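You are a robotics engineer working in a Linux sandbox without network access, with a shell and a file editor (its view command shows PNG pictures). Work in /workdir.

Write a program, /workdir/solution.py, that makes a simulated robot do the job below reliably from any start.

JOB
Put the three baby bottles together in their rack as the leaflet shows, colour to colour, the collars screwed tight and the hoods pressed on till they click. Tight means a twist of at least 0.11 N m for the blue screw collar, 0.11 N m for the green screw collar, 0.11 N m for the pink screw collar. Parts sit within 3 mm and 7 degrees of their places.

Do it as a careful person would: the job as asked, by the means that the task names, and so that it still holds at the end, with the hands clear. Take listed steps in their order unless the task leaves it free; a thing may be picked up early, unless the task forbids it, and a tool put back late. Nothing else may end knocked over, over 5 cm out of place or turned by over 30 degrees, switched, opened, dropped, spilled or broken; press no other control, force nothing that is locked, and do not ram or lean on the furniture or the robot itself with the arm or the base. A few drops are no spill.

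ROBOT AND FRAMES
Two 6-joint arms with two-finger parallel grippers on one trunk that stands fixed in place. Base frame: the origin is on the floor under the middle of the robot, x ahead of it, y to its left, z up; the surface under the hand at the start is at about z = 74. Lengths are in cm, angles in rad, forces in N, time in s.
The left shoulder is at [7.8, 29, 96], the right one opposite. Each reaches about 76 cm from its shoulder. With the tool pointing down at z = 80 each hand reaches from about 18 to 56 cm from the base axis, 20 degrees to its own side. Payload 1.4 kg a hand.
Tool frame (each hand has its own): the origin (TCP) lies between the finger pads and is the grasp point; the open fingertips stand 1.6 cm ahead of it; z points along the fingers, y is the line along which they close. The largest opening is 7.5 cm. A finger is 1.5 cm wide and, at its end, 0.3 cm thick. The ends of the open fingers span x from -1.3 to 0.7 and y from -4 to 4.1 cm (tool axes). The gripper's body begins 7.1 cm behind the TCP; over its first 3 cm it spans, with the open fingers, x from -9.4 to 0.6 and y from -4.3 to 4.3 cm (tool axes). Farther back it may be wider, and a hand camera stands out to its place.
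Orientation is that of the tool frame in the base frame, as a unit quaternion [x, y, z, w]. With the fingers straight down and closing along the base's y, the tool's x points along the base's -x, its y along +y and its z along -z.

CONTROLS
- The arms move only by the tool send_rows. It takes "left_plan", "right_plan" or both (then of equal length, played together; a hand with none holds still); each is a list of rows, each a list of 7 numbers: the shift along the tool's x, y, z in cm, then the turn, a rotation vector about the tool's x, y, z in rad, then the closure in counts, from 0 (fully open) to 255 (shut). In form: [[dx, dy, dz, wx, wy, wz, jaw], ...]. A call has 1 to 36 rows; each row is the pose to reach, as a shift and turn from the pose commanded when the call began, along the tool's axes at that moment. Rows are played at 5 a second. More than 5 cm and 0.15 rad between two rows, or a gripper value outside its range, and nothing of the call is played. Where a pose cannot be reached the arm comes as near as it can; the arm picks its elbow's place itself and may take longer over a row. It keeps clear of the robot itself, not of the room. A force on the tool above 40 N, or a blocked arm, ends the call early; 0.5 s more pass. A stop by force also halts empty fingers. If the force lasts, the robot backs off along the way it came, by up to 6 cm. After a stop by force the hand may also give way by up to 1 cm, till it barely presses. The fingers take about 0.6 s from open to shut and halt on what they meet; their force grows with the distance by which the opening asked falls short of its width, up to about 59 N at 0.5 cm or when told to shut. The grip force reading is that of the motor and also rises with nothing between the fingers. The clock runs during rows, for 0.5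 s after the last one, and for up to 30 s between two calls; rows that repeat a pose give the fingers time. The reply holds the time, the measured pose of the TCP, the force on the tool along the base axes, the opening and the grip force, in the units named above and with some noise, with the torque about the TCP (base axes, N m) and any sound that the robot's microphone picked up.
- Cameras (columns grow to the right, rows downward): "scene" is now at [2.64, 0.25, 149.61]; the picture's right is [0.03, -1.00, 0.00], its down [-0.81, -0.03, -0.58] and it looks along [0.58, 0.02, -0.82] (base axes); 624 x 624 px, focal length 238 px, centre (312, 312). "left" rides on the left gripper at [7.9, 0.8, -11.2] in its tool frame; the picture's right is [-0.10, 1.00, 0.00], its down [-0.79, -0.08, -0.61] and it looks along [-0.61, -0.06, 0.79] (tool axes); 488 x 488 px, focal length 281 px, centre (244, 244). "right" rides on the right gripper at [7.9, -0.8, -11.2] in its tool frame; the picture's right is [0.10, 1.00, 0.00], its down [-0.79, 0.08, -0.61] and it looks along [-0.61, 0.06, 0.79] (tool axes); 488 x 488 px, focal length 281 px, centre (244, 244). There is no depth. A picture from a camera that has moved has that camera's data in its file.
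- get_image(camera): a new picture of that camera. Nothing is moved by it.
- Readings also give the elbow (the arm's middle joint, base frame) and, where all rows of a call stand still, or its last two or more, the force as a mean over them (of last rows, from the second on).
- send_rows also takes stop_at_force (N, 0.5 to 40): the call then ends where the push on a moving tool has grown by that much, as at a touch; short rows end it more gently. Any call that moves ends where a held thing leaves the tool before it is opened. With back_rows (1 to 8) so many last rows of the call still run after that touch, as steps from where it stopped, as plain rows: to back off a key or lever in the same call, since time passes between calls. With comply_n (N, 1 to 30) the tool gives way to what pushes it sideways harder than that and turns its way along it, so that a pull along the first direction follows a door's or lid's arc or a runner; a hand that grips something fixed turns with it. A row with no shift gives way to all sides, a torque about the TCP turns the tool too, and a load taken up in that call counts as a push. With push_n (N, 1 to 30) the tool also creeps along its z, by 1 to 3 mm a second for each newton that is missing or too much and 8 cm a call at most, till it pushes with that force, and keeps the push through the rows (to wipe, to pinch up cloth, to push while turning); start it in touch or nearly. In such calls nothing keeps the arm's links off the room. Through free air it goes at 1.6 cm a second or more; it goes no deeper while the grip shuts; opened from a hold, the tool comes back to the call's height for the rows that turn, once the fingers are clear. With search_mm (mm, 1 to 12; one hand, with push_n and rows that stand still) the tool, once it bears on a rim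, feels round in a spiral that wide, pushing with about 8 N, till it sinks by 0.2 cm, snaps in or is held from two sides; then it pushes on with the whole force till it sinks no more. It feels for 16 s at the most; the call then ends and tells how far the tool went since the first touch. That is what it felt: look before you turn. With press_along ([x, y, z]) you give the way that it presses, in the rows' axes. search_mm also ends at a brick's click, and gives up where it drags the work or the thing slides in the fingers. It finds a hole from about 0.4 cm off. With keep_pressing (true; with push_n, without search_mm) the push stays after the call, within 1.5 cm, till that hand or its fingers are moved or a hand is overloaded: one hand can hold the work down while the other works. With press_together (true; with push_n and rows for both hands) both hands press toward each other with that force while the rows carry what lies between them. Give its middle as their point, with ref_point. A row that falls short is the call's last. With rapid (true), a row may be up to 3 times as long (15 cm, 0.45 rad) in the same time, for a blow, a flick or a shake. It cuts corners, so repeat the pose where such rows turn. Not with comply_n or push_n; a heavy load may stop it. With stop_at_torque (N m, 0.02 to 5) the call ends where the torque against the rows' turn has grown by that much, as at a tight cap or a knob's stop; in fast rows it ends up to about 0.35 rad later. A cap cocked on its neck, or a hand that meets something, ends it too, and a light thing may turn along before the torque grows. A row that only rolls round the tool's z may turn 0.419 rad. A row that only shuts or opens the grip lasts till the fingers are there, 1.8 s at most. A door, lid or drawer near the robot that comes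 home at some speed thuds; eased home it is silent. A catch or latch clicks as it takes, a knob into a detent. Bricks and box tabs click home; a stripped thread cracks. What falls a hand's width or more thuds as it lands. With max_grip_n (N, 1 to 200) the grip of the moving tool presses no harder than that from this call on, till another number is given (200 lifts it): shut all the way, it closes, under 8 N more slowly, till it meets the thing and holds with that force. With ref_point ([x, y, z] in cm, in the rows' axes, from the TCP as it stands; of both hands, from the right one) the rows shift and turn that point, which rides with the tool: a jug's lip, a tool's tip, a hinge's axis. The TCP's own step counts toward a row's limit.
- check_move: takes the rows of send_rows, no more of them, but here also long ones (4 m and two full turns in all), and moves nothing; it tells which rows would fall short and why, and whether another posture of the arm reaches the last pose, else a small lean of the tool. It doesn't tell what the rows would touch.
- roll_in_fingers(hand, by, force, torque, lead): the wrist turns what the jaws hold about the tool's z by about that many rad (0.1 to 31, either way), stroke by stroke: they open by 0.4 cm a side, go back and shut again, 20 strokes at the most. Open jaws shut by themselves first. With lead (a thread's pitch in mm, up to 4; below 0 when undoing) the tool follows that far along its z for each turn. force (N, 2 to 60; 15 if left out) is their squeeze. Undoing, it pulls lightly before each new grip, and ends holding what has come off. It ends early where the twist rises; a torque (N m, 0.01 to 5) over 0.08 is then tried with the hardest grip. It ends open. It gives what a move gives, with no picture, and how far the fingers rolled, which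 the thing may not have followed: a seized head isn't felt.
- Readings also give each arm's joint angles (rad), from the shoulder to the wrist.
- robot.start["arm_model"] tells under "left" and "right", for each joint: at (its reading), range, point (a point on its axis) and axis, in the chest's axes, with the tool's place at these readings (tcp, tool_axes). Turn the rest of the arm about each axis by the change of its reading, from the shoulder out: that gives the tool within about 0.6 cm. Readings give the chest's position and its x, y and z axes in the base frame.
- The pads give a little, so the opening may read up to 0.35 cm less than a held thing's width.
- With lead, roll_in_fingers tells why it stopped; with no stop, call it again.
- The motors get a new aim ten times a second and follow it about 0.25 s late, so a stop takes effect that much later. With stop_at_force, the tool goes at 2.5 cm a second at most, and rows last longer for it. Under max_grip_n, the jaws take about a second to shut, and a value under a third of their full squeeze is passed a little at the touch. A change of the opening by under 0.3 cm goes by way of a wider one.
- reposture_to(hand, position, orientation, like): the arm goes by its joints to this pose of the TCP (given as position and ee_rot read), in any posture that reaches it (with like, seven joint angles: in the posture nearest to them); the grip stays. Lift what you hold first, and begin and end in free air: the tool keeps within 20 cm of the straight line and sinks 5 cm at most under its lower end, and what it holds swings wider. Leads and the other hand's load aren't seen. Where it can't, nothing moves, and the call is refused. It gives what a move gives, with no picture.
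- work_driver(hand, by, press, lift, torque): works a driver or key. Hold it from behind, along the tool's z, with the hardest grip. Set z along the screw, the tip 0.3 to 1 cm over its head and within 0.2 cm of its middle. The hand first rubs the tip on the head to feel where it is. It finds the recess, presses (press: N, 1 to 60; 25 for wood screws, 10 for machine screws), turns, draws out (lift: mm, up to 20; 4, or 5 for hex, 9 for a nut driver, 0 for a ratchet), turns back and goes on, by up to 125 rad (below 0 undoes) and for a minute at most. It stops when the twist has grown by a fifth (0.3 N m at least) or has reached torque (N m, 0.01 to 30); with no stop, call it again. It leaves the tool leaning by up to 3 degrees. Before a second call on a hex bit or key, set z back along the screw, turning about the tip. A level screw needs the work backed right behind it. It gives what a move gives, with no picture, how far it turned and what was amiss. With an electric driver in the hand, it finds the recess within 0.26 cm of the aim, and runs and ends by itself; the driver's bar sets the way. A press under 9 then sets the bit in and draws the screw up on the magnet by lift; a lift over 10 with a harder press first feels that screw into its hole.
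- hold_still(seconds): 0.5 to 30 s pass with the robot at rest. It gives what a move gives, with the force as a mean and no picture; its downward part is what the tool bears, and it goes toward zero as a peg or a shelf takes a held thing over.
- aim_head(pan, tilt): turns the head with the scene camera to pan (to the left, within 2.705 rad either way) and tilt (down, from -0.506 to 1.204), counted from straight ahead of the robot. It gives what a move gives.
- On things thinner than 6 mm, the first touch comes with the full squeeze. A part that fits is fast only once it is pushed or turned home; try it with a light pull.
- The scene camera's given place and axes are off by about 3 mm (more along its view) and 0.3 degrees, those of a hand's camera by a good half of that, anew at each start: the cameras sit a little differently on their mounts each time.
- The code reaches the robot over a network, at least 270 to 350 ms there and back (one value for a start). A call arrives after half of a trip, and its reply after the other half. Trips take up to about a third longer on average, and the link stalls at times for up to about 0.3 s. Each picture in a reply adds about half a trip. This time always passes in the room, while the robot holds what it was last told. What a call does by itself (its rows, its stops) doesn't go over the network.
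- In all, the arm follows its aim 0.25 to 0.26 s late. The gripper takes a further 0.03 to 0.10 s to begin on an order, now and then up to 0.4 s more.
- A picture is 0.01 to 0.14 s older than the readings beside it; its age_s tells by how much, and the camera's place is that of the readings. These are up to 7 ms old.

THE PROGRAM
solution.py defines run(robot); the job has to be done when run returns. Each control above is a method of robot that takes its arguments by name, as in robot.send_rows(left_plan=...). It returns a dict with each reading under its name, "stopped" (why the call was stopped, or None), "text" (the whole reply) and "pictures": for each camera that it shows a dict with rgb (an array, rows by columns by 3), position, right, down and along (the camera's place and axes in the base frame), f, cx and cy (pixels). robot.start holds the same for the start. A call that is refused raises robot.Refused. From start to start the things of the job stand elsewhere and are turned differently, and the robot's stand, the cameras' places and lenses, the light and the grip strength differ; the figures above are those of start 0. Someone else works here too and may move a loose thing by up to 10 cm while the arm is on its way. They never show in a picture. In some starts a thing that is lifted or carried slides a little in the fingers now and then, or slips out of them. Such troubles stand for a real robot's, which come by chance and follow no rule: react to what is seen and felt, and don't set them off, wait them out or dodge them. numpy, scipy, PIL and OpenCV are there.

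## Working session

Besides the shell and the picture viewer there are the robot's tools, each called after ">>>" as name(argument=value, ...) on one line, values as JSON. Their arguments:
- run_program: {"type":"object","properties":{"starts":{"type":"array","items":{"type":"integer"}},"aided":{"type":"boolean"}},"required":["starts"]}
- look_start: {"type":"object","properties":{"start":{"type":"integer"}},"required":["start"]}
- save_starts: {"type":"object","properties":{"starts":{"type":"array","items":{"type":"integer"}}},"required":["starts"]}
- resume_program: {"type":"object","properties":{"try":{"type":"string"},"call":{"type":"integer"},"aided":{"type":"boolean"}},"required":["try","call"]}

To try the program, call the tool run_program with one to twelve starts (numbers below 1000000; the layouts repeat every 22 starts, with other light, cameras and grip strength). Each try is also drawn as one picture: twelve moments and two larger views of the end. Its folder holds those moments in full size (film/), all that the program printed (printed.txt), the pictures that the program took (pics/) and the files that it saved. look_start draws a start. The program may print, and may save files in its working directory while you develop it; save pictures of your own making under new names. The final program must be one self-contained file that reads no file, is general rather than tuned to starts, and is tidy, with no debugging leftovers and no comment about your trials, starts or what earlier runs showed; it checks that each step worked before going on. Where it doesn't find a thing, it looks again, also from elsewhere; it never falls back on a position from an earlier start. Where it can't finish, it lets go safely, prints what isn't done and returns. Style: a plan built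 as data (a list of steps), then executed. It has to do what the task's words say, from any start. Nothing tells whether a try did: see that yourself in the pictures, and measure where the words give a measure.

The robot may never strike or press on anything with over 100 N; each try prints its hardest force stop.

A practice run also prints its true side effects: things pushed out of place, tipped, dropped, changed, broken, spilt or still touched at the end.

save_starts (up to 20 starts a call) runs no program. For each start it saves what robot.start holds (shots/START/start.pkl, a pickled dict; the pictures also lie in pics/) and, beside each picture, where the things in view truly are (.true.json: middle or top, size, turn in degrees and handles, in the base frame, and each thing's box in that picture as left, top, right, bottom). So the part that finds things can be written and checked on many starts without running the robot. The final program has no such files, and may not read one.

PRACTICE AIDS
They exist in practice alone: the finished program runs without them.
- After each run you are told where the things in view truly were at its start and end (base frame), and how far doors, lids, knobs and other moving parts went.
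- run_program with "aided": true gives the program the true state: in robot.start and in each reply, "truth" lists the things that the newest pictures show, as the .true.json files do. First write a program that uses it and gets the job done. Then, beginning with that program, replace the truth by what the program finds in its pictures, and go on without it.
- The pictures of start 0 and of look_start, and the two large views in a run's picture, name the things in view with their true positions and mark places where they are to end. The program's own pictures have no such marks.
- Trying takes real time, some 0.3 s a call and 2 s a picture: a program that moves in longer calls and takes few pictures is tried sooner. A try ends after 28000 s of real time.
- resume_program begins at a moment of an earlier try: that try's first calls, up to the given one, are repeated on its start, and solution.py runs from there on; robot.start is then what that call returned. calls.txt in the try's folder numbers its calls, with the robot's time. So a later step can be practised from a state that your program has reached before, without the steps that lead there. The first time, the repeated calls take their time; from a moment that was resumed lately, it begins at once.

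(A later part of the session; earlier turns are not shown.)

```bash
cd /workdir && ls && wc -l src/* && cat devhook.py && cat build.py
```

```text
S.py
S_v1.py
__pycache__
ba.py
build.py
crop.py
data
dev.py
devhook.py
klib.py
mont.py
pics
replay.py
runs
shapes.json
shots
solution.py
src
src_v1
src_v2
start0
tmp
truthall.py
vis.py
   168 src/10_geometry.py
   198 src/20_shapes.py
   186 src/30_view.py
   124 src/40_fit.py
   178 src/45_find.py
   226 src/50_arm.py
   221 src/60_world.py
   243 src/70_planner.py
   385 src/80_job.py
    47 src/90_run.py
  1976 total
# ---- development hook ----
import pickle, os, time as _time, traceback, zlib
np.set_printoptions(precision=2, suppress=True, linewidth=200)
import sys as _sys, types as _types
_S = _types.ModuleType('S'); _sys.modules['S'] = _S
for _n, _v in list(globals().items()):
    if isinstance(_v, type) and _v.__module__ == __name__:
        _v.__module__ = 'S'; setattr(_S, _n, _v)
LOG = open('log.txt', 'a', buffering=1)
def log(*a): print(*a, file=LOG)
class Rec:
    def __init__(s, r, n=0): s.r = r; s.start = r.start; s.Refused = r.Refused; s.n = n; s.t = 0; s.truth = None; s.f = open('calls.pkl', 'ab')
    def __getattr__(s, k):
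        def call(**a):
            try: r = getattr(s.r, k)(**a)
            except s.Refused as e: log(f'  #{s.n} !! REFUSED', k, e); raise
            s.n += 1; s.t = r.get('time', s.t)
            if r.get('truth') and k == 'get_image': s.truth = r['truth']
            extra = [l for l in r['text'].split('\n') if not l.startswith(('left_', 'right_', 'time', 'chest', 'head', 'left joints', 'right joints', 'taken'))]
            if extra or r.get('stopped'): log(f'  #{s.n} t={s.t} !!', r.get('stopped') or '', *extra)
            s.last = r
            return r
        return call
def _shared(): return dict(SHAPES, RING=RING, POST=POST, PLATE=PLATE, BOARD=BOARD, LEAFLET=LEAFLET)
def snapshot(obj, name):
    ids = {id(v): k for k, v in _shared().items()}
    class P(pickle.Pickler):
        def persistent_id(s, o): return 'robot' if isinstance(o, Rec) else ids.get(id(o))
    with open(name, 'wb') as f: P(f).dump(obj)
def restore(name, robot=None):
    class U(pickle.Unpickler):
        def persistent_load(s, k): return robot if k == 'robot' else _shared()[k]
    return U(open(name, 'rb')).load()
def overlay(fit, rgb, sc=2):
    v = fit.view; im = cv2.resize(np.ascontiguousarray(rgb[..., ::-1]), None, fx=sc, fy=sc, interpolation=cv2.INTER_CUBIC)
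    for t in fit.things:
        P = fit.edges(t)[0]
        if len(P):
            col = (0, 0, 255) if fit.support.get(t, 0) < .5 else (0, 255, 255)
            for a, b in (v.project(P) + .5) * sc:
                if 0 <= a < im.shape[1] - 1 and 0 <= b < im.shape[0] - 1: im[int(b):int(b) + 2, int(a):int(a) + 2] = col
    return im
_follow = Arm.follow
def follow(s, path, load=0.0, *a, **k):
    q0, sag = s.q, s.extra_lead.copy(); _follow(s, path, load, *a, **k)
    pickle.dump(dict(n=s.robot.n, arm=s.name, q0=q0, path=np.array(path), cmd=s.command, q=s.q, sag=sag, heading=s.heading, load=load, F=s.force, T=s.torque, held=str(s.held)), s.robot.f); s.robot.f.flush()
    d = difference(s.tool(path[-1]), s.tool())
    log(f'  #{s.robot.n} t={s.robot.t} {s.name[0]} {len(path)}r at', pos(s.tool()), 'miss', d[:3], 'dq', np.round((s.q - path[-1]) * 1e3).astype(int), 'F', s.force, 'T', s.torque, 'w', s.width)
Arm.follow = follow
_view = World.view
PIC = [None]
def view(s, arm=None):
    os.makedirs('snap', exist_ok=True); rob = s.robot
    v = _view(s, arm); p = PIC[0] = rob.last['pictures'][arm.name if arm else 'scene']
    snapshot((s, arm, dict(p, rgb=cv2.imencode('.png', p['rgb'])[1]), rob.truth), f'snap/{rob.n:04d}.pkl')
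    return v
World.view = view
_commit = Fit.commit
def tilt_of(T): return np.degrees(angle_between(T[:3, 2], UP))
def commit(s):
    _commit(s); w = s.view; rob = ROBOT[0]
    cv2.imwrite(f'snap/{rob.n:04d}.jpg', overlay(s, PIC[0]['rgb']))
    msg = ''
    if w.arm:
        d = w.arm.error_map(w.q) @ s.total[s.estimate.blocks[w.arm]]; msg = f'{w.arm.name[0]} dp {d[:3]} dw {np.degrees(d[3:]).round(1)}'
    moved = [f'{t}:{s.total[s.estimate.blocks[t]][:3]}/{np.degrees(norm(s.total[s.estimate.blocks[t]][3:])):.0f}d s{s.support[t]:.2f}n{s.count[t]}' for t in sorted(s.things, key=lambda t: t is not FOCUS[0]) if t is FOCUS[0] or norm(s.total[s.estimate.blocks[t]][:3]) > .3]
    log(f'  #{rob.n} LOOK q={s.quality():.2f} n={sum(s.count.values())}', msg, *moved[:3], truth_note(FOCUS[0]))
Fit.commit = commit
ROBOT = [None]; FOCUS = [None]
def kind_of(n): return 'hood' if 'hood' in n else n.split()[-1]
def truth_note(thing):
    if thing is None: return ''
    c = [t for t in ROBOT[0].truth or [] if kind_of(t['name']) == thing.kind and norm(thing.middle() - t['centre']) < 4]
    return ' '.join(f"ERR {thing.middle() - t['centre']} t{tilt_of(thing.pose()):.0f}/{t['tilt']}" for t in c)
def wrap(cls, name, before=None, after=None):
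    f = getattr(cls, name)
    def g(*a, **k):
        if before: before(*a)
        r = f(*a, **k)
        if after: after(r, *a)
        return r
    setattr(cls, name, g)
def say(leg): return f"{leg.arm.name} lean {np.degrees(np.arctan2(-leg.grip[2,0],-leg.grip[2,2])):.0f} w{leg.width:.2f} d{leg.doubt:g} final {leg.final} fall {leg.fall:.2f} rest {pos(leg.rest)} t{tilt_of(leg.rest):.0f}"
def focus(j, t, leg, *a, what=''): FOCUS[0] = t; log(what, t, t.middle(), f't{tilt_of(t.pose()):.0f}', say(leg))
for _n in ('pick', 'set_down', 'set_in'): wrap(Job, _n, lambda *a, _n=_n: focus(*a, what=_n.upper()))
for _n in ('screw', 'press'): wrap(Job, _n, lambda j, k, c: FOCUS.__setitem__(0, j.stacks[c][k]))
wrap(Planner, 'cheapest', after=lambda r, p: r[0] > 7 and log(f'   plan {p.thing} cost {r[0]:.1f} legs {len(r[1])} sites {len(p.sites)}'))
wrap(Job, 'seek', after=lambda r, j, t, v, rad_, least: log(f'   seek {t} r{rad_} -> {r:.2f}', t.middle(), f't{tilt_of(t.pose()):.0f}'))
wrap(Job, 'sits', after=lambda r, j, t, c, *a: log('   sits', r, t, t.middle() - pos(j.seat_of(t.kind, c)) - t.shape.middle, f't{tilt_of(t.pose()):.1f}', *a))
wrap(Job, 'stance_at', after=lambda r, *a: log('   stance', r[0].name, f'lean {np.degrees(np.arccos(-r[1][2,2])):.0f}', np.degrees(r[2][[0, -1]])))
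wrap(Arm, 'close', after=lambda r, a, f: log(f'  #{a.robot.n} closed', a.width, a.robot.last[a.name + '_grasp_force']))
wrap(Job, 'search', after=lambda r, j, v: log('FOUND', *[f'{t}{t.middle()[:2].round().astype(int)}t{tilt_of(t.pose()):.0f}' for t in j.world.things if t.kind in SHAPES and not t.seated], 'MISSING', dict(j.missing())))
_attempt = attempt
def attempt(job, skill, *a):
    n = job.robot.n; log('STEP', skill, *a, f'#{n} t={job.robot.t} cpu={_time.process_time():.0f}')
    snapshot((job, (skill, *a)), f'step{n:04d}.pkl')
    r = _attempt(job, skill, *a)
    if r: log('TROUBLE', skill, *a, r); log(''.join(traceback.format_tb(r.__traceback__)[1:]).count('\n') and ' < '.join(f'{f.name}:{f.lineno}' for f in traceback.extract_tb(r.__traceback__) if f.name != 'g'))
    return r
_run = run
def run(robot):
    ROBOT[0] = Rec(robot); _run(ROBOT[0]); log('END', f't={ROBOT[0].t} cpu={_time.process_time():.0f}')
def resume(robot, run_, n, until=None):
    rob = ROBOT[0] = Rec(robot, n); job, step = restore(f'/workdir/runs/{run_}/step{n:04d}.pkl', rob)
    if until is False: return job
    plan = [s for s in PLAN[PLAN.index(step) // 3 * 3:until] if s.skill != 'seat' and PLAN.index(s) >= PLAN.index(step) or s.skill == 'seat' and s.kind not in job.stacks[s.colour]]
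    log('UNDONE', execute(job, plan)); attempt(job, 'finish')
import glob,sys,os
src='\n\n'.join(open(f).read().strip()+'\n' for f in sorted(glob.glob('/workdir/'+os.environ.get('SRC','src')+'/[0-9]*.py')))
if 'SRC' not in os.environ: open('/workdir/S.py','w').write(src)
if len(sys.argv)>1:
    if sys.argv[1]=='final': open('/workdir/solution.py','w').write(src)
    else: open('/workdir/solution.py','w').write(src+'\n\n'+open('/workdir/devhook.py').read()+'\n\n'+open(sys.argv[1]).read())
```

```bash
cd /workdir && cat src/80_job.py src/90_run.py
```

```text
# ---------------------------------------------------------------------------
# The skills: finding, picking, putting, screwing and pressing, each with its check.
# ---------------------------------------------------------------------------

PARTS = Counter([(kind, colour if kind in ("bottle", "collar", "hood") else None)
                 for kind in ("collar", "hood", "insert", "bottle", "teat", "tube") for colour in COLOURS])

# What each part rests on, and how high above the foot of that.
SEATS = {"tube": ("bottle", 2.0), "insert": ("tube", 8.07), "teat": ("tube", 7.97), "collar": ("bottle", 9.3), "hood": ("collar", 1.95)}
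THREAD_DEPTH = 0.65

# Rounds of pictures by either hand: a point (from the rack, toward the hand's own side), distance, lean and side.
ROUNDS = [
    [(-7, 10, 40, 0, 0), (-8, 42, 40, 0, 0), (20, 40, 40, 10, 0), (8, 22, 38, 20, 0), (0, 10, 42, 50, 25)],
    [(-14, 22, 30, -10, 0), (-10, 50, 30, 0, -30), (12, 48, 30, 20, -30), (22, 34, 30, 40, 30), (10, 8, 30, 35, 0)],
]
CLOSE_LOOKS = [(34, 5, 0), (30, 30, 35), (30, 30, -35)]

# The rim that a part has to pass: its height over the seat, the leeway there, and the height below which the part is in.
Rim = namedtuple("Rim", "height leeway passed")
RIMS = {"bottle": Rim(2.0, 0.3, 1.3), "tube": Rim(2.2, 0.5, 2.7), "insert": Rim(0.85, 0.16, 0.45),
        "teat": Rim(1.3, 0.3, 0.55), "collar": Rim(1.0, 0.16, 0.35), "hood": Rim(0.7, 0.2, 0.42)}
DIPS = 10

# Spreads of a pose (cm and rad) after what may have happened to it.
SURVEYED = np.array([0.45, 0.45, 0.12, 0.07, 0.07, 0.07])
NUDGED = np.array([0.25, 0.25, 0.05, 0.04, 0.04, 0.05])
LET_GO = np.array([0.12, 0.12, 0.12, 0.015, 0.015, 0.001])
COCKED = np.array([0.3, 0.3, 0.5, 0.2, 0.2, 0.001])
SEATED = np.array([0.1, 0.1, 0.02, 0.004, 0.004, 0.001])
PINCHED = np.array([0.12, 0.1, 0.12, 0.035, 0.025, 0.035])
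CARRIED = np.array([0.02, 0.015, 0.02, 0.005, 0.005, 0.005])
SLID = np.array([0.4, 0.1, 0.4, 0.06, 0.17, 0.06])

GRIP, SCREW_PRESS, TIGHT_TWIST = 45, 16, 0.25
HOOD_PRESSES = (8, 14, 20, 26)


def change(a, b, height):
    """How far the point at this height on the axis lies apart in two poses, and how far the axes are turned."""
    return norm(pos(a @ shift(0, 0, height)) - pos(b @ shift(0, 0, height))), angle_between(a[:3, 2], b[:3, 2])


class Job:
    def __init__(self, robot):
        self.robot, self.world = robot, World(robot)
        self.stacks = {colour: {} for colour in COLOURS}
        self.last_seen = None

    # Finding.

    def survey(self):
        world = self.world
        for arm in world.arms:
            world.park(arm)
        for pan, tilt in ((0, 1.0), (0.25, 0.85), (-0.25, 0.85)):
            self.robot.aim_head(pan=pan, tilt=tilt)
            view = world.view()
            if world.furnish(view):
                return self.search([view])
        raise Trouble("the rack is not to be seen")

    def missing(self):
        return PARTS - Counter((thing.kind, thing.colour) for thing in self.world.things)

    def search(self, views):
        """Look for the missing parts: first where one was last seen, then all over the table."""
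        world, rack = self.world, pos(self.world.rack.local)
        tours = [[(arm, rack + [x, y * arm.side, 0], far, lean, turn * arm.side) for arm in world.arms for x, y, far, lean, turn in looks]
                 for looks in ROUNDS]
        if self.last_seen is not None:
            spot = self.last_seen * [1, 1, 0] + TABLE * UP
            tours.insert(0, [(min(world.arms, key=lambda arm: norm(spot - arm.base)), spot, *look) for look in CLOSE_LOOKS])
        self.last_seen = None
        for tour in tours:
            for arm, *look in tour:
                world.park(arm.partner)
                fit = world.peer(arm, *look)
                views = views[-15:] + [fit.view] * (fit is not None)
            finder = Finder(views, world.furniture, world.things, world.spots(0.6))
            for (kind, colour), count in self.missing().items():
                for thing in finder.find(kind, colour, count, 0.36 if tour is tours[-1] else 0.42):
                    world.add(thing, world.leeway(thing, SURVEYED))
            if not self.missing():
                return

    def forget(self, thing, trouble):
        self.last_seen = thing.middle()
        if thing.holder:
            thing.holder.held = None
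        self.world.things.remove(thing)
        raise Trouble(f"the {thing} {trouble}")

    def seek(self, thing, view, radius, least):
        """Move a thing to a clearly better match within radius, if there is one. Returns the score where it then lies."""
        steps = np.arange(-radius, radius + 0.1, 0.5)
        finder = Finder([view], self.world.furniture, [other for other in self.world.things if other is not thing and not other.holder],
                        thing.middle() + grid(steps, steps, [0]))
        for match in finder.find(thing.kind, thing.colour, 1, max(least, finder.score(thing, [view]) + 0.02)):
            apart, turned = change(thing.local, match.local, thing.shape.height / 2)
            if apart > 0.4 or turned > rad(10):
                thing.local = match.local
                self.world.estimate.reset(thing, thing.scatter(self.world.leeway(thing, NUDGED)))
            finder.known.remove(match)
        return finder.score(thing, [view])

    def confirm(self, arm, thing):
        """Look at a loose part from close by: do it and its neighbours lie as expected?"""
        world = self.world
        before = {other: other.local for other in world.things if other.kind in SHAPES and not other.seated}
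        fit = world.look(arm, thing, world.leeway(thing, NUDGED))
        if self.seek(thing, fit.view, 2, 0.36) < 0.33 and self.seek(thing, fit.view, 13, 0.45) < 0.33:
            self.forget(thing, "is not where it was")
        for other in before:
            if other is not thing and fit.count[other] > 20 and fit.support[other] < 0.35:
                self.seek(other, fit.view, 13, 0.5)
        apart, turned = change(before[thing], thing.local, thing.shape.height / 2)
        return apart < 1 and turned < rad(10) and all(norm(pos(pose) - pos(other.local)) < 2 for other, pose in before.items())

    # Taking a part to its seat.

    def seat_of(self, kind, colour):
        if kind == "bottle":
            return shift(pos(self.world.rack.local @ shift(0, (1 - COLOURS.index(colour)) * RING_PITCH, PLATE.height)))
        under, height = SEATS[kind]
        stack = self.stacks[colour]
        top = [part for part in stack.values() if part.kind != kind][-1]
        return shift(*(stack[under].middle() + top.middle())[:2] / 2, stack[under].local[2, 3] + height)

    def sits(self, thing, colour, above=0.4):
        """Whether a part stands on its seat, or at most so far above it."""
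        miss = thing.point(thing.shape.ball[0]) - pos(self.seat_of(thing.kind, colour)) - thing.shape.ball[0] * UP
        return norm(miss[:2]) < 0.7 and -0.8 < miss[2] < above and angle_between(thing.pose()[:3, 2], UP) < rad(8 + 2 * above)

    def planner(self, thing, colour):
        return Planner(self.world, thing, self.seat_of(thing.kind, colour), list(self.stacks[colour].values()))

    def part_for(self, kind, colour):
        """The part that goes to this seat; like parts are shared out so that their ways are easy."""
        def candidates():
            return [thing for thing in self.world.things if thing.kind == kind and thing.colour in (None, colour) and not thing.seated]

        if not candidates() or self.last_seen is not None:
            self.search([])
        things = candidates()
        if not things:
            raise Trouble(f"no {kind} was found for the {colour} bottle")
        if len(things) == 1:
            return things[0]
        seats = [colour] + [other for other in COLOURS if other != colour and kind not in self.stacks[other] and SEATS[kind][0] in self.stacks[other]]
        costs = [[min(self.planner(thing, seat).cheapest()[0], 15) for thing in things] for seat in seats[:len(things)]]
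        return things[linear_sum_assignment(np.multiply(costs, [[1.1]] + [[1]] * (len(costs) - 1)))[1][0]]

    def seat(self, kind, colour):
        thing = self.part_for(kind, colour)
        for _ in range(14):
            leg = self.planner(thing, colour).first_leg()
            if not thing.holder:
                self.pick(thing, leg)
            elif not leg.final:
                self.set_down(thing, leg)
            elif self.set_in(thing, leg, colour):
                self.stacks[colour][kind] = thing
                return
        raise Trouble(f"the {thing} does not get to its seat")

    def spread_for(self, arm, tools, width, ignore):
        """An opening that leaves the fingers room both to the part and to its neighbours."""
        q = arm.solve(np.array(tools)[:, None])[0]
        return min(np.minimum(OPEN, opening(width) + np.array([0, 0.35, 0.7])),
                   key=lambda spread: hindrance(self.world, arm, q, spread, ignore)[0] + 2 * crowding((spread - width) / 2))

    def pick(self, thing, leg):
        world, arm = self.world, leg.arm

        def goal(back=np.inf):
            tool = thing.pose() @ leg.grip
            way = approach(tool, apply(thing.pose(), thing.shape.rims))
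            return shift(way * min(1, back / norm(way))) @ tool

        world.park(arm.partner)
        world.travel(arm, goal(), self.spread_for(arm, [goal(0), goal(1.5), goal(3)], leg.width, [thing]))
        if not self.confirm(arm, thing):
            return
        arm.follow(arm.straight(goal(1.2)))
        before = thing.local
        if world.look(arm, thing, world.leeway(thing, 0.2 * NUDGED)).support[thing] < 0.3 or change(before, thing.local, leg.grip[2, 3])[0] > 0.8:
            return arm.withdraw(pos(goal()) - pos(arm.tool()))
        arm.follow(arm.straight(goal(0), 0.5), free=False)
        arm.settle(goal(0), 0.15, 0.12, 2, free=False)
        arm.close(GRIP)
        if not max(0.3, leg.width - 0.8) < arm.width < leg.width + 0.5:
            arm.open(opening(max(leg.width, arm.width)))
            arm.withdraw(pos(goal()) - pos(arm.tool()))
            raise Trouble(f"the fingers missed the {thing}")
        world.attach(arm, thing, PINCHED)
        arm.doubt = leg.doubt
        arm.withdraw(LIFT * UP)
        self.check_hold(arm)

    def check_hold(self, arm, before=None):
        """See that the part is still between the fingers, and how it sits there; whether that is as before."""
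        thing = arm.held
        before = thing.local if before is None else before
        for _ in range(2):
            support = self.world.look(arm, thing, CARRIED, (SLID, 2.5 * SLID)).support[thing]
            if arm.width < max(0.3, 0.45 * arm.gripped):
                self.forget(thing, "slipped out of the fingers")
            if support > 0.4:
                apart, turned = change(before, thing.local, thing.shape.height / 2)
                return apart < 0.5 and turned < rad(7)
        raise Trouble(f"the {thing} cannot be made out in the fingers")

    def release(self, arm, pose, spread):
        """Let go of a part that will come to rest at pose, and lift the hand clear of it."""
        thing = arm.held
        arm.open(self.spread_for(arm, [arm.tool()], arm.width + 0.1, [other for other in self.world.things if other.seated and
                                                                      norm((other.middle() - thing.middle())[:2]) < 2]))
        self.world.detach(arm, pose, spread)
        arm.withdraw((apply(pose, thing.shape.rims)[:, 2].max() + 3.2 - arm.tool()[2, 3]) * UP)

    def set_down(self, thing, leg):
        world, arm = self.world, leg.arm
        world.travel(arm, shift(LIFT * UP) @ leg.target @ inv(thing.local))
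        if self.check_hold(arm):
            arm.follow(arm.straight(shift(leg.fall * UP) @ leg.target @ inv(thing.local), 0.7), free=False)
            self.release(arm, leg.rest, world.leeway(Thing(thing.kind, leg.rest), NUDGED))

    def set_in(self, thing, leg, colour):
        """Lower a part into its seat and let go; whether it then sits there."""
        world, arm, planned = self.world, leg.arm, thing.local
        first, *others = STATIONS[thing.kind]

        def goal(back, height):
            return over_seat(self.seat_of(thing.kind, colour) @ leg.target @ inv(thing.local), back, height)

        world.travel(arm, goal(*first))
        arm.work = thing
        for station in others:
            if not self.check_hold(arm, planned):
                return False
            arm.follow(arm.straight(goal(*station), 1.5))
        if not self.enter(thing, leg, colour, goal):
            arm.withdraw(first[1] * UP)
            if self.check_hold(arm, planned):
                raise Trouble(f"the {thing} does not go into its seat")
            return False
        seat = self.seat_of(thing.kind, colour)
        self.release(arm, seat, LET_GO)
        support = world.look(arm, thing, 0 * LET_GO, (COCKED, 2 * COCKED)).support[thing]
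        if support < 0.3 and not thing.clicked:
            self.forget(thing, "did not stay in its seat")
        if thing.clicked or self.sits(thing, colour):
            self.fasten(thing, seat[2, 3])
        return thing.seated

    def enter(self, thing, leg, colour, goal):
        """Dip a part lightly where the opening is likeliest, and anew after each miss; whether it went in."""
        arm, rim, hover, planned = leg.arm, RIMS[thing.kind], STATIONS[thing.kind][-1][1], thing.local
        sight = unit(arm.tool()[:2, :3] @ [-0.61, 0, 0.79])
        spots = grid(*[np.linspace(-1, 1, 35)] * 2)
        odds = (1 + (spots @ sight / 0.4) ** 2 + (spots @ (sight[::-1] * [1, -1]) / 0.2) ** 2) ** -3
        takes = np.exp(-(norm(spots - spots[:, None]) / rim.leeway) ** 2)

        def offset():
            return thing.point(0) - pos(self.seat_of(thing.kind, colour))

        self.check_hold(arm)
        for _ in range(DIPS):
            aim, (way, turn) = np.r_[spots[(takes @ odds).argmax()], 0], arm.arc(pos(thing.local))
            for _ in range(2):
                before = offset()
                arm.settle(shift(aim + way * (hover - rim.height)) @ goal(0, rim.height), 0.45 * rim.leeway, 0.35, 5, pos(thing.local), way)
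                if norm(offset() - before) < 0.6:
                    break
                self.check_hold(arm)
            tried, lowest = offset() - way * (offset()[2] - rim.height), max(leg.fall, rim.height - 0.8) - 0.2
            arm.dip(pos(thing.local), offset()[2] - np.linspace(rim.height + 0.15, lowest, 3 if rim.height - lowest > 0.7 else 2))
            if not self.check_hold(arm, planned):
                return False
            if thing.clicked or self.sits(thing, colour, max(rim.passed, leg.fall + 0.25)):
                if offset()[2] > leg.fall + 0.4:
                    arm.follow(arm.straight(shift(tried * [1, 1, 0]) @ goal(0, leg.fall + 0.1), 0.5), free=False)
                return True
            odds *= 1 - 0.8 * takes[norm(spots - tried[:2]).argmin()]
            arm.follow(arm.q + np.outer([0.6, 1], turn) * (hover - offset()[2]), rest=0)
        return False

    def fasten(self, thing, height):
        thing.local, thing.seated = shift(*thing.point(thing.shape.ball[0])[:2], height), True
        self.world.estimate.reset(thing, thing.scatter(SEATED))

    # Working on a seated part.

    def stance_at(self, colour, kind, grips, width, spans):
        """The easiest of these grips on a seated part, with an arm and a run of spins that turns clockwise."""
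        world, stack, choices = self.world, self.stacks[colour], []
        for arm in world.arms:
            for grip in grips:
                q, costs = effort(arm, shift(pos(stack[kind].local) + np.outer([0, 5], UP))[:, None] @ rot(2, SPINS) @ grip)
                costs += hindrance(world, arm, q, width, list(stack.values()))
                for span in spans:
                    runs = np.arange(len(SPINS))[:, None] - np.arange(span)
                    worth = costs[runs].max(1) + costs[runs].mean(1) + 100 / span
                    choices.append((worth.min(), arm, grip, runs[worth.argmin()] * SPINS[1]))
        cost, arm, grip, spins = min(choices, key=lambda choice: choice[0])
        if np.isinf(cost):
            raise Trouble(f"no hand gets at the {colour} {kind}")
        world.park(arm.partner)
        return arm, grip, spins

    def screw(self, kind, colour):
        """Turn the collar stroke by stroke, pressing so that the bottle stays put, till it is down and twice resists."""
        world, collar, spread = self.world, self.stacks[colour][kind], 6.8
        arm, grip, spins = self.stance_at(colour, kind, pinch_pose(1.45, 0.7, rad(np.arange(0, 49, 8))), spread, (10, 13, 16, 19, 22))

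        def goal(spin, height=0):
            return shift(pos(collar.local) + height * UP) @ rot(2, spin) @ grip

        world.travel(arm, goal(spins[0], 5), spread)
        world.look(arm)
        arm.follow(arm.straight(goal(spins[0])))
        firm, home = 0, self.seat_of(kind, colour)[2, 3] - THREAD_DEPTH
        for _ in range(int(2 * np.pi * 4.5 / (spins[0] - spins[-1]))):
            world.look(arm, collar, [0.03, 0.03, 0.15, 0.005, 0.005, 0])
            if firm >= 2 and collar.local[2, 3] < home + 0.25:
                self.fasten(collar, home)
                return arm.withdraw(7 * UP)
            arm.settle(goal(spins[0]), 0.15, 0.25, 2)
            arm.close(GRIP)
            if abs(arm.width - 2 * collar.shape.radius) > 0.6:
                raise Trouble(f"the fingers missed the {collar}")
            path = arm.solve(goal(spins))[0]
            load = arm.load(path, -SCREW_PRESS * UP)
            arm.send(arm.q + np.outer([0.25, 0.5, 0.75, 1], load[0]))
            arm.follow(path, load, free=False)
            firm = firm + 1 if arm.torque[2] > TIGHT_TWIST else 0
            arm.send(arm.q + np.outer([0.6, 0.3, 0], load[-1]))
            arm.open(spread)
            arm.follow(arm.solve(goal(spins[::-1]))[0])
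        raise Trouble(f"the {collar} does not come tight")

    def press(self, kind, colour):
        """Push on the top of the hood with shut fingertips, harder and harder, till it clicks."""
        world, hood = self.world, self.stacks[colour][kind]
        if hood.clicked:
            return
        grips = pinch_pose(hood.shape.height, 1.6, rad(np.arange(0, 49, 8))) @ shift(-0.5, 0, 0)
        arm, grip, (spin,) = self.stance_at(colour, kind, grips, 0, (1,))

        def goal(height):
            return shift(pos(hood.local) + height * UP) @ rot(2, spin) @ grip

        world.travel(arm, goal(4), 0)
        arm.work = hood
        world.look(arm)
        arm.follow(arm.straight(goal(1.3)))
        arm.settle(goal(1.3), 0.15, 0.3, 2)
        arm.follow(arm.straight(goal(0), 0.4), free=False)
        q, last = arm.solve(goal(-0.2))[0], 0
        for force in HOOD_PRESSES:
            if not hood.clicked:
                arm.follow([q] * 4, np.outer(np.linspace(last, force, 5)[1:], arm.load(q, -UP)), free=False)
                last = force
        arm.withdraw(4 * UP)
        if not hood.clicked:
            raise Trouble(f"the {hood} does not click home")

    def free_hands(self):
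        """After trouble: set down what is still held, open the fingers and lift the hands off the work."""
        for arm in self.world.arms:
            if arm.held:
                arm.close(GRIP)
                for _ in range(3):
                    if arm.held:
                        self.check_hold(arm)
                        self.set_down(arm.held, Planner(self.world, arm.held, arm.held.pose(), []).aside())
            elif arm.tool()[2, 3] < TABLE + 20:
                if arm.jaw == 255:
                    arm.open(opening(arm.width))
                arm.withdraw(5 * UP)

    def finish(self):
        for arm in self.world.arms:
            self.world.park(arm)
# ---------------------------------------------------------------------------
# The plan, in the leaflet's order, and its execution.
# ---------------------------------------------------------------------------

Step = namedtuple("Step", "skill kind colour")
LAYERS = [("seat", "bottle"), ("seat", "tube"), ("seat", "insert"), ("seat", "teat"),
          ("seat", "collar"), ("screw", "collar"), ("seat", "hood"), ("press", "hood")]
PLAN = [Step(skill, kind, colour) for skill, kind in LAYERS for colour in COLOURS]
ATTEMPTS = 6


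def attempt(job, skill, *arguments):
    """Carry out one skill; returns what went wrong, or None."""
    try:
        getattr(job, skill)(*arguments)
    except (Trouble, job.robot.Refused) as trouble:
        return trouble


def execute(job, plan):
    """Work through the plan; a step that fails twice is put off till the end of its layer. Returns the steps not done."""
    waiting, failures, undone = list(plan), Counter(), []
    while waiting:
        step = waiting.pop(0)
        if any(other.colour == step.colour for other in undone):
            undone.append(step)
        elif trouble := attempt(job, *step):
            print(f"{step.skill} {step.kind} ({step.colour}): {trouble}")
            failures[step] += 1
            if attempt(job, "free_hands"):
                attempt(job, "free_hands")
            if failures[step] == ATTEMPTS:
                undone.append(step)
            else:
                waiting.insert(0 if failures[step] % 2 else sum(other[:2] == step[:2] for other in waiting), step)
    return undone


def run(robot):
    job = Job(robot)
    trouble = attempt(job, "survey")
    if trouble:
        print(f"survey: {trouble}")
    undone = execute(job, PLAN) if job.world.furniture else PLAN
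    attempt(job, "finish")
    for step in undone:
        print(f"not done: {step.skill} {step.kind} ({step.colour})")
```

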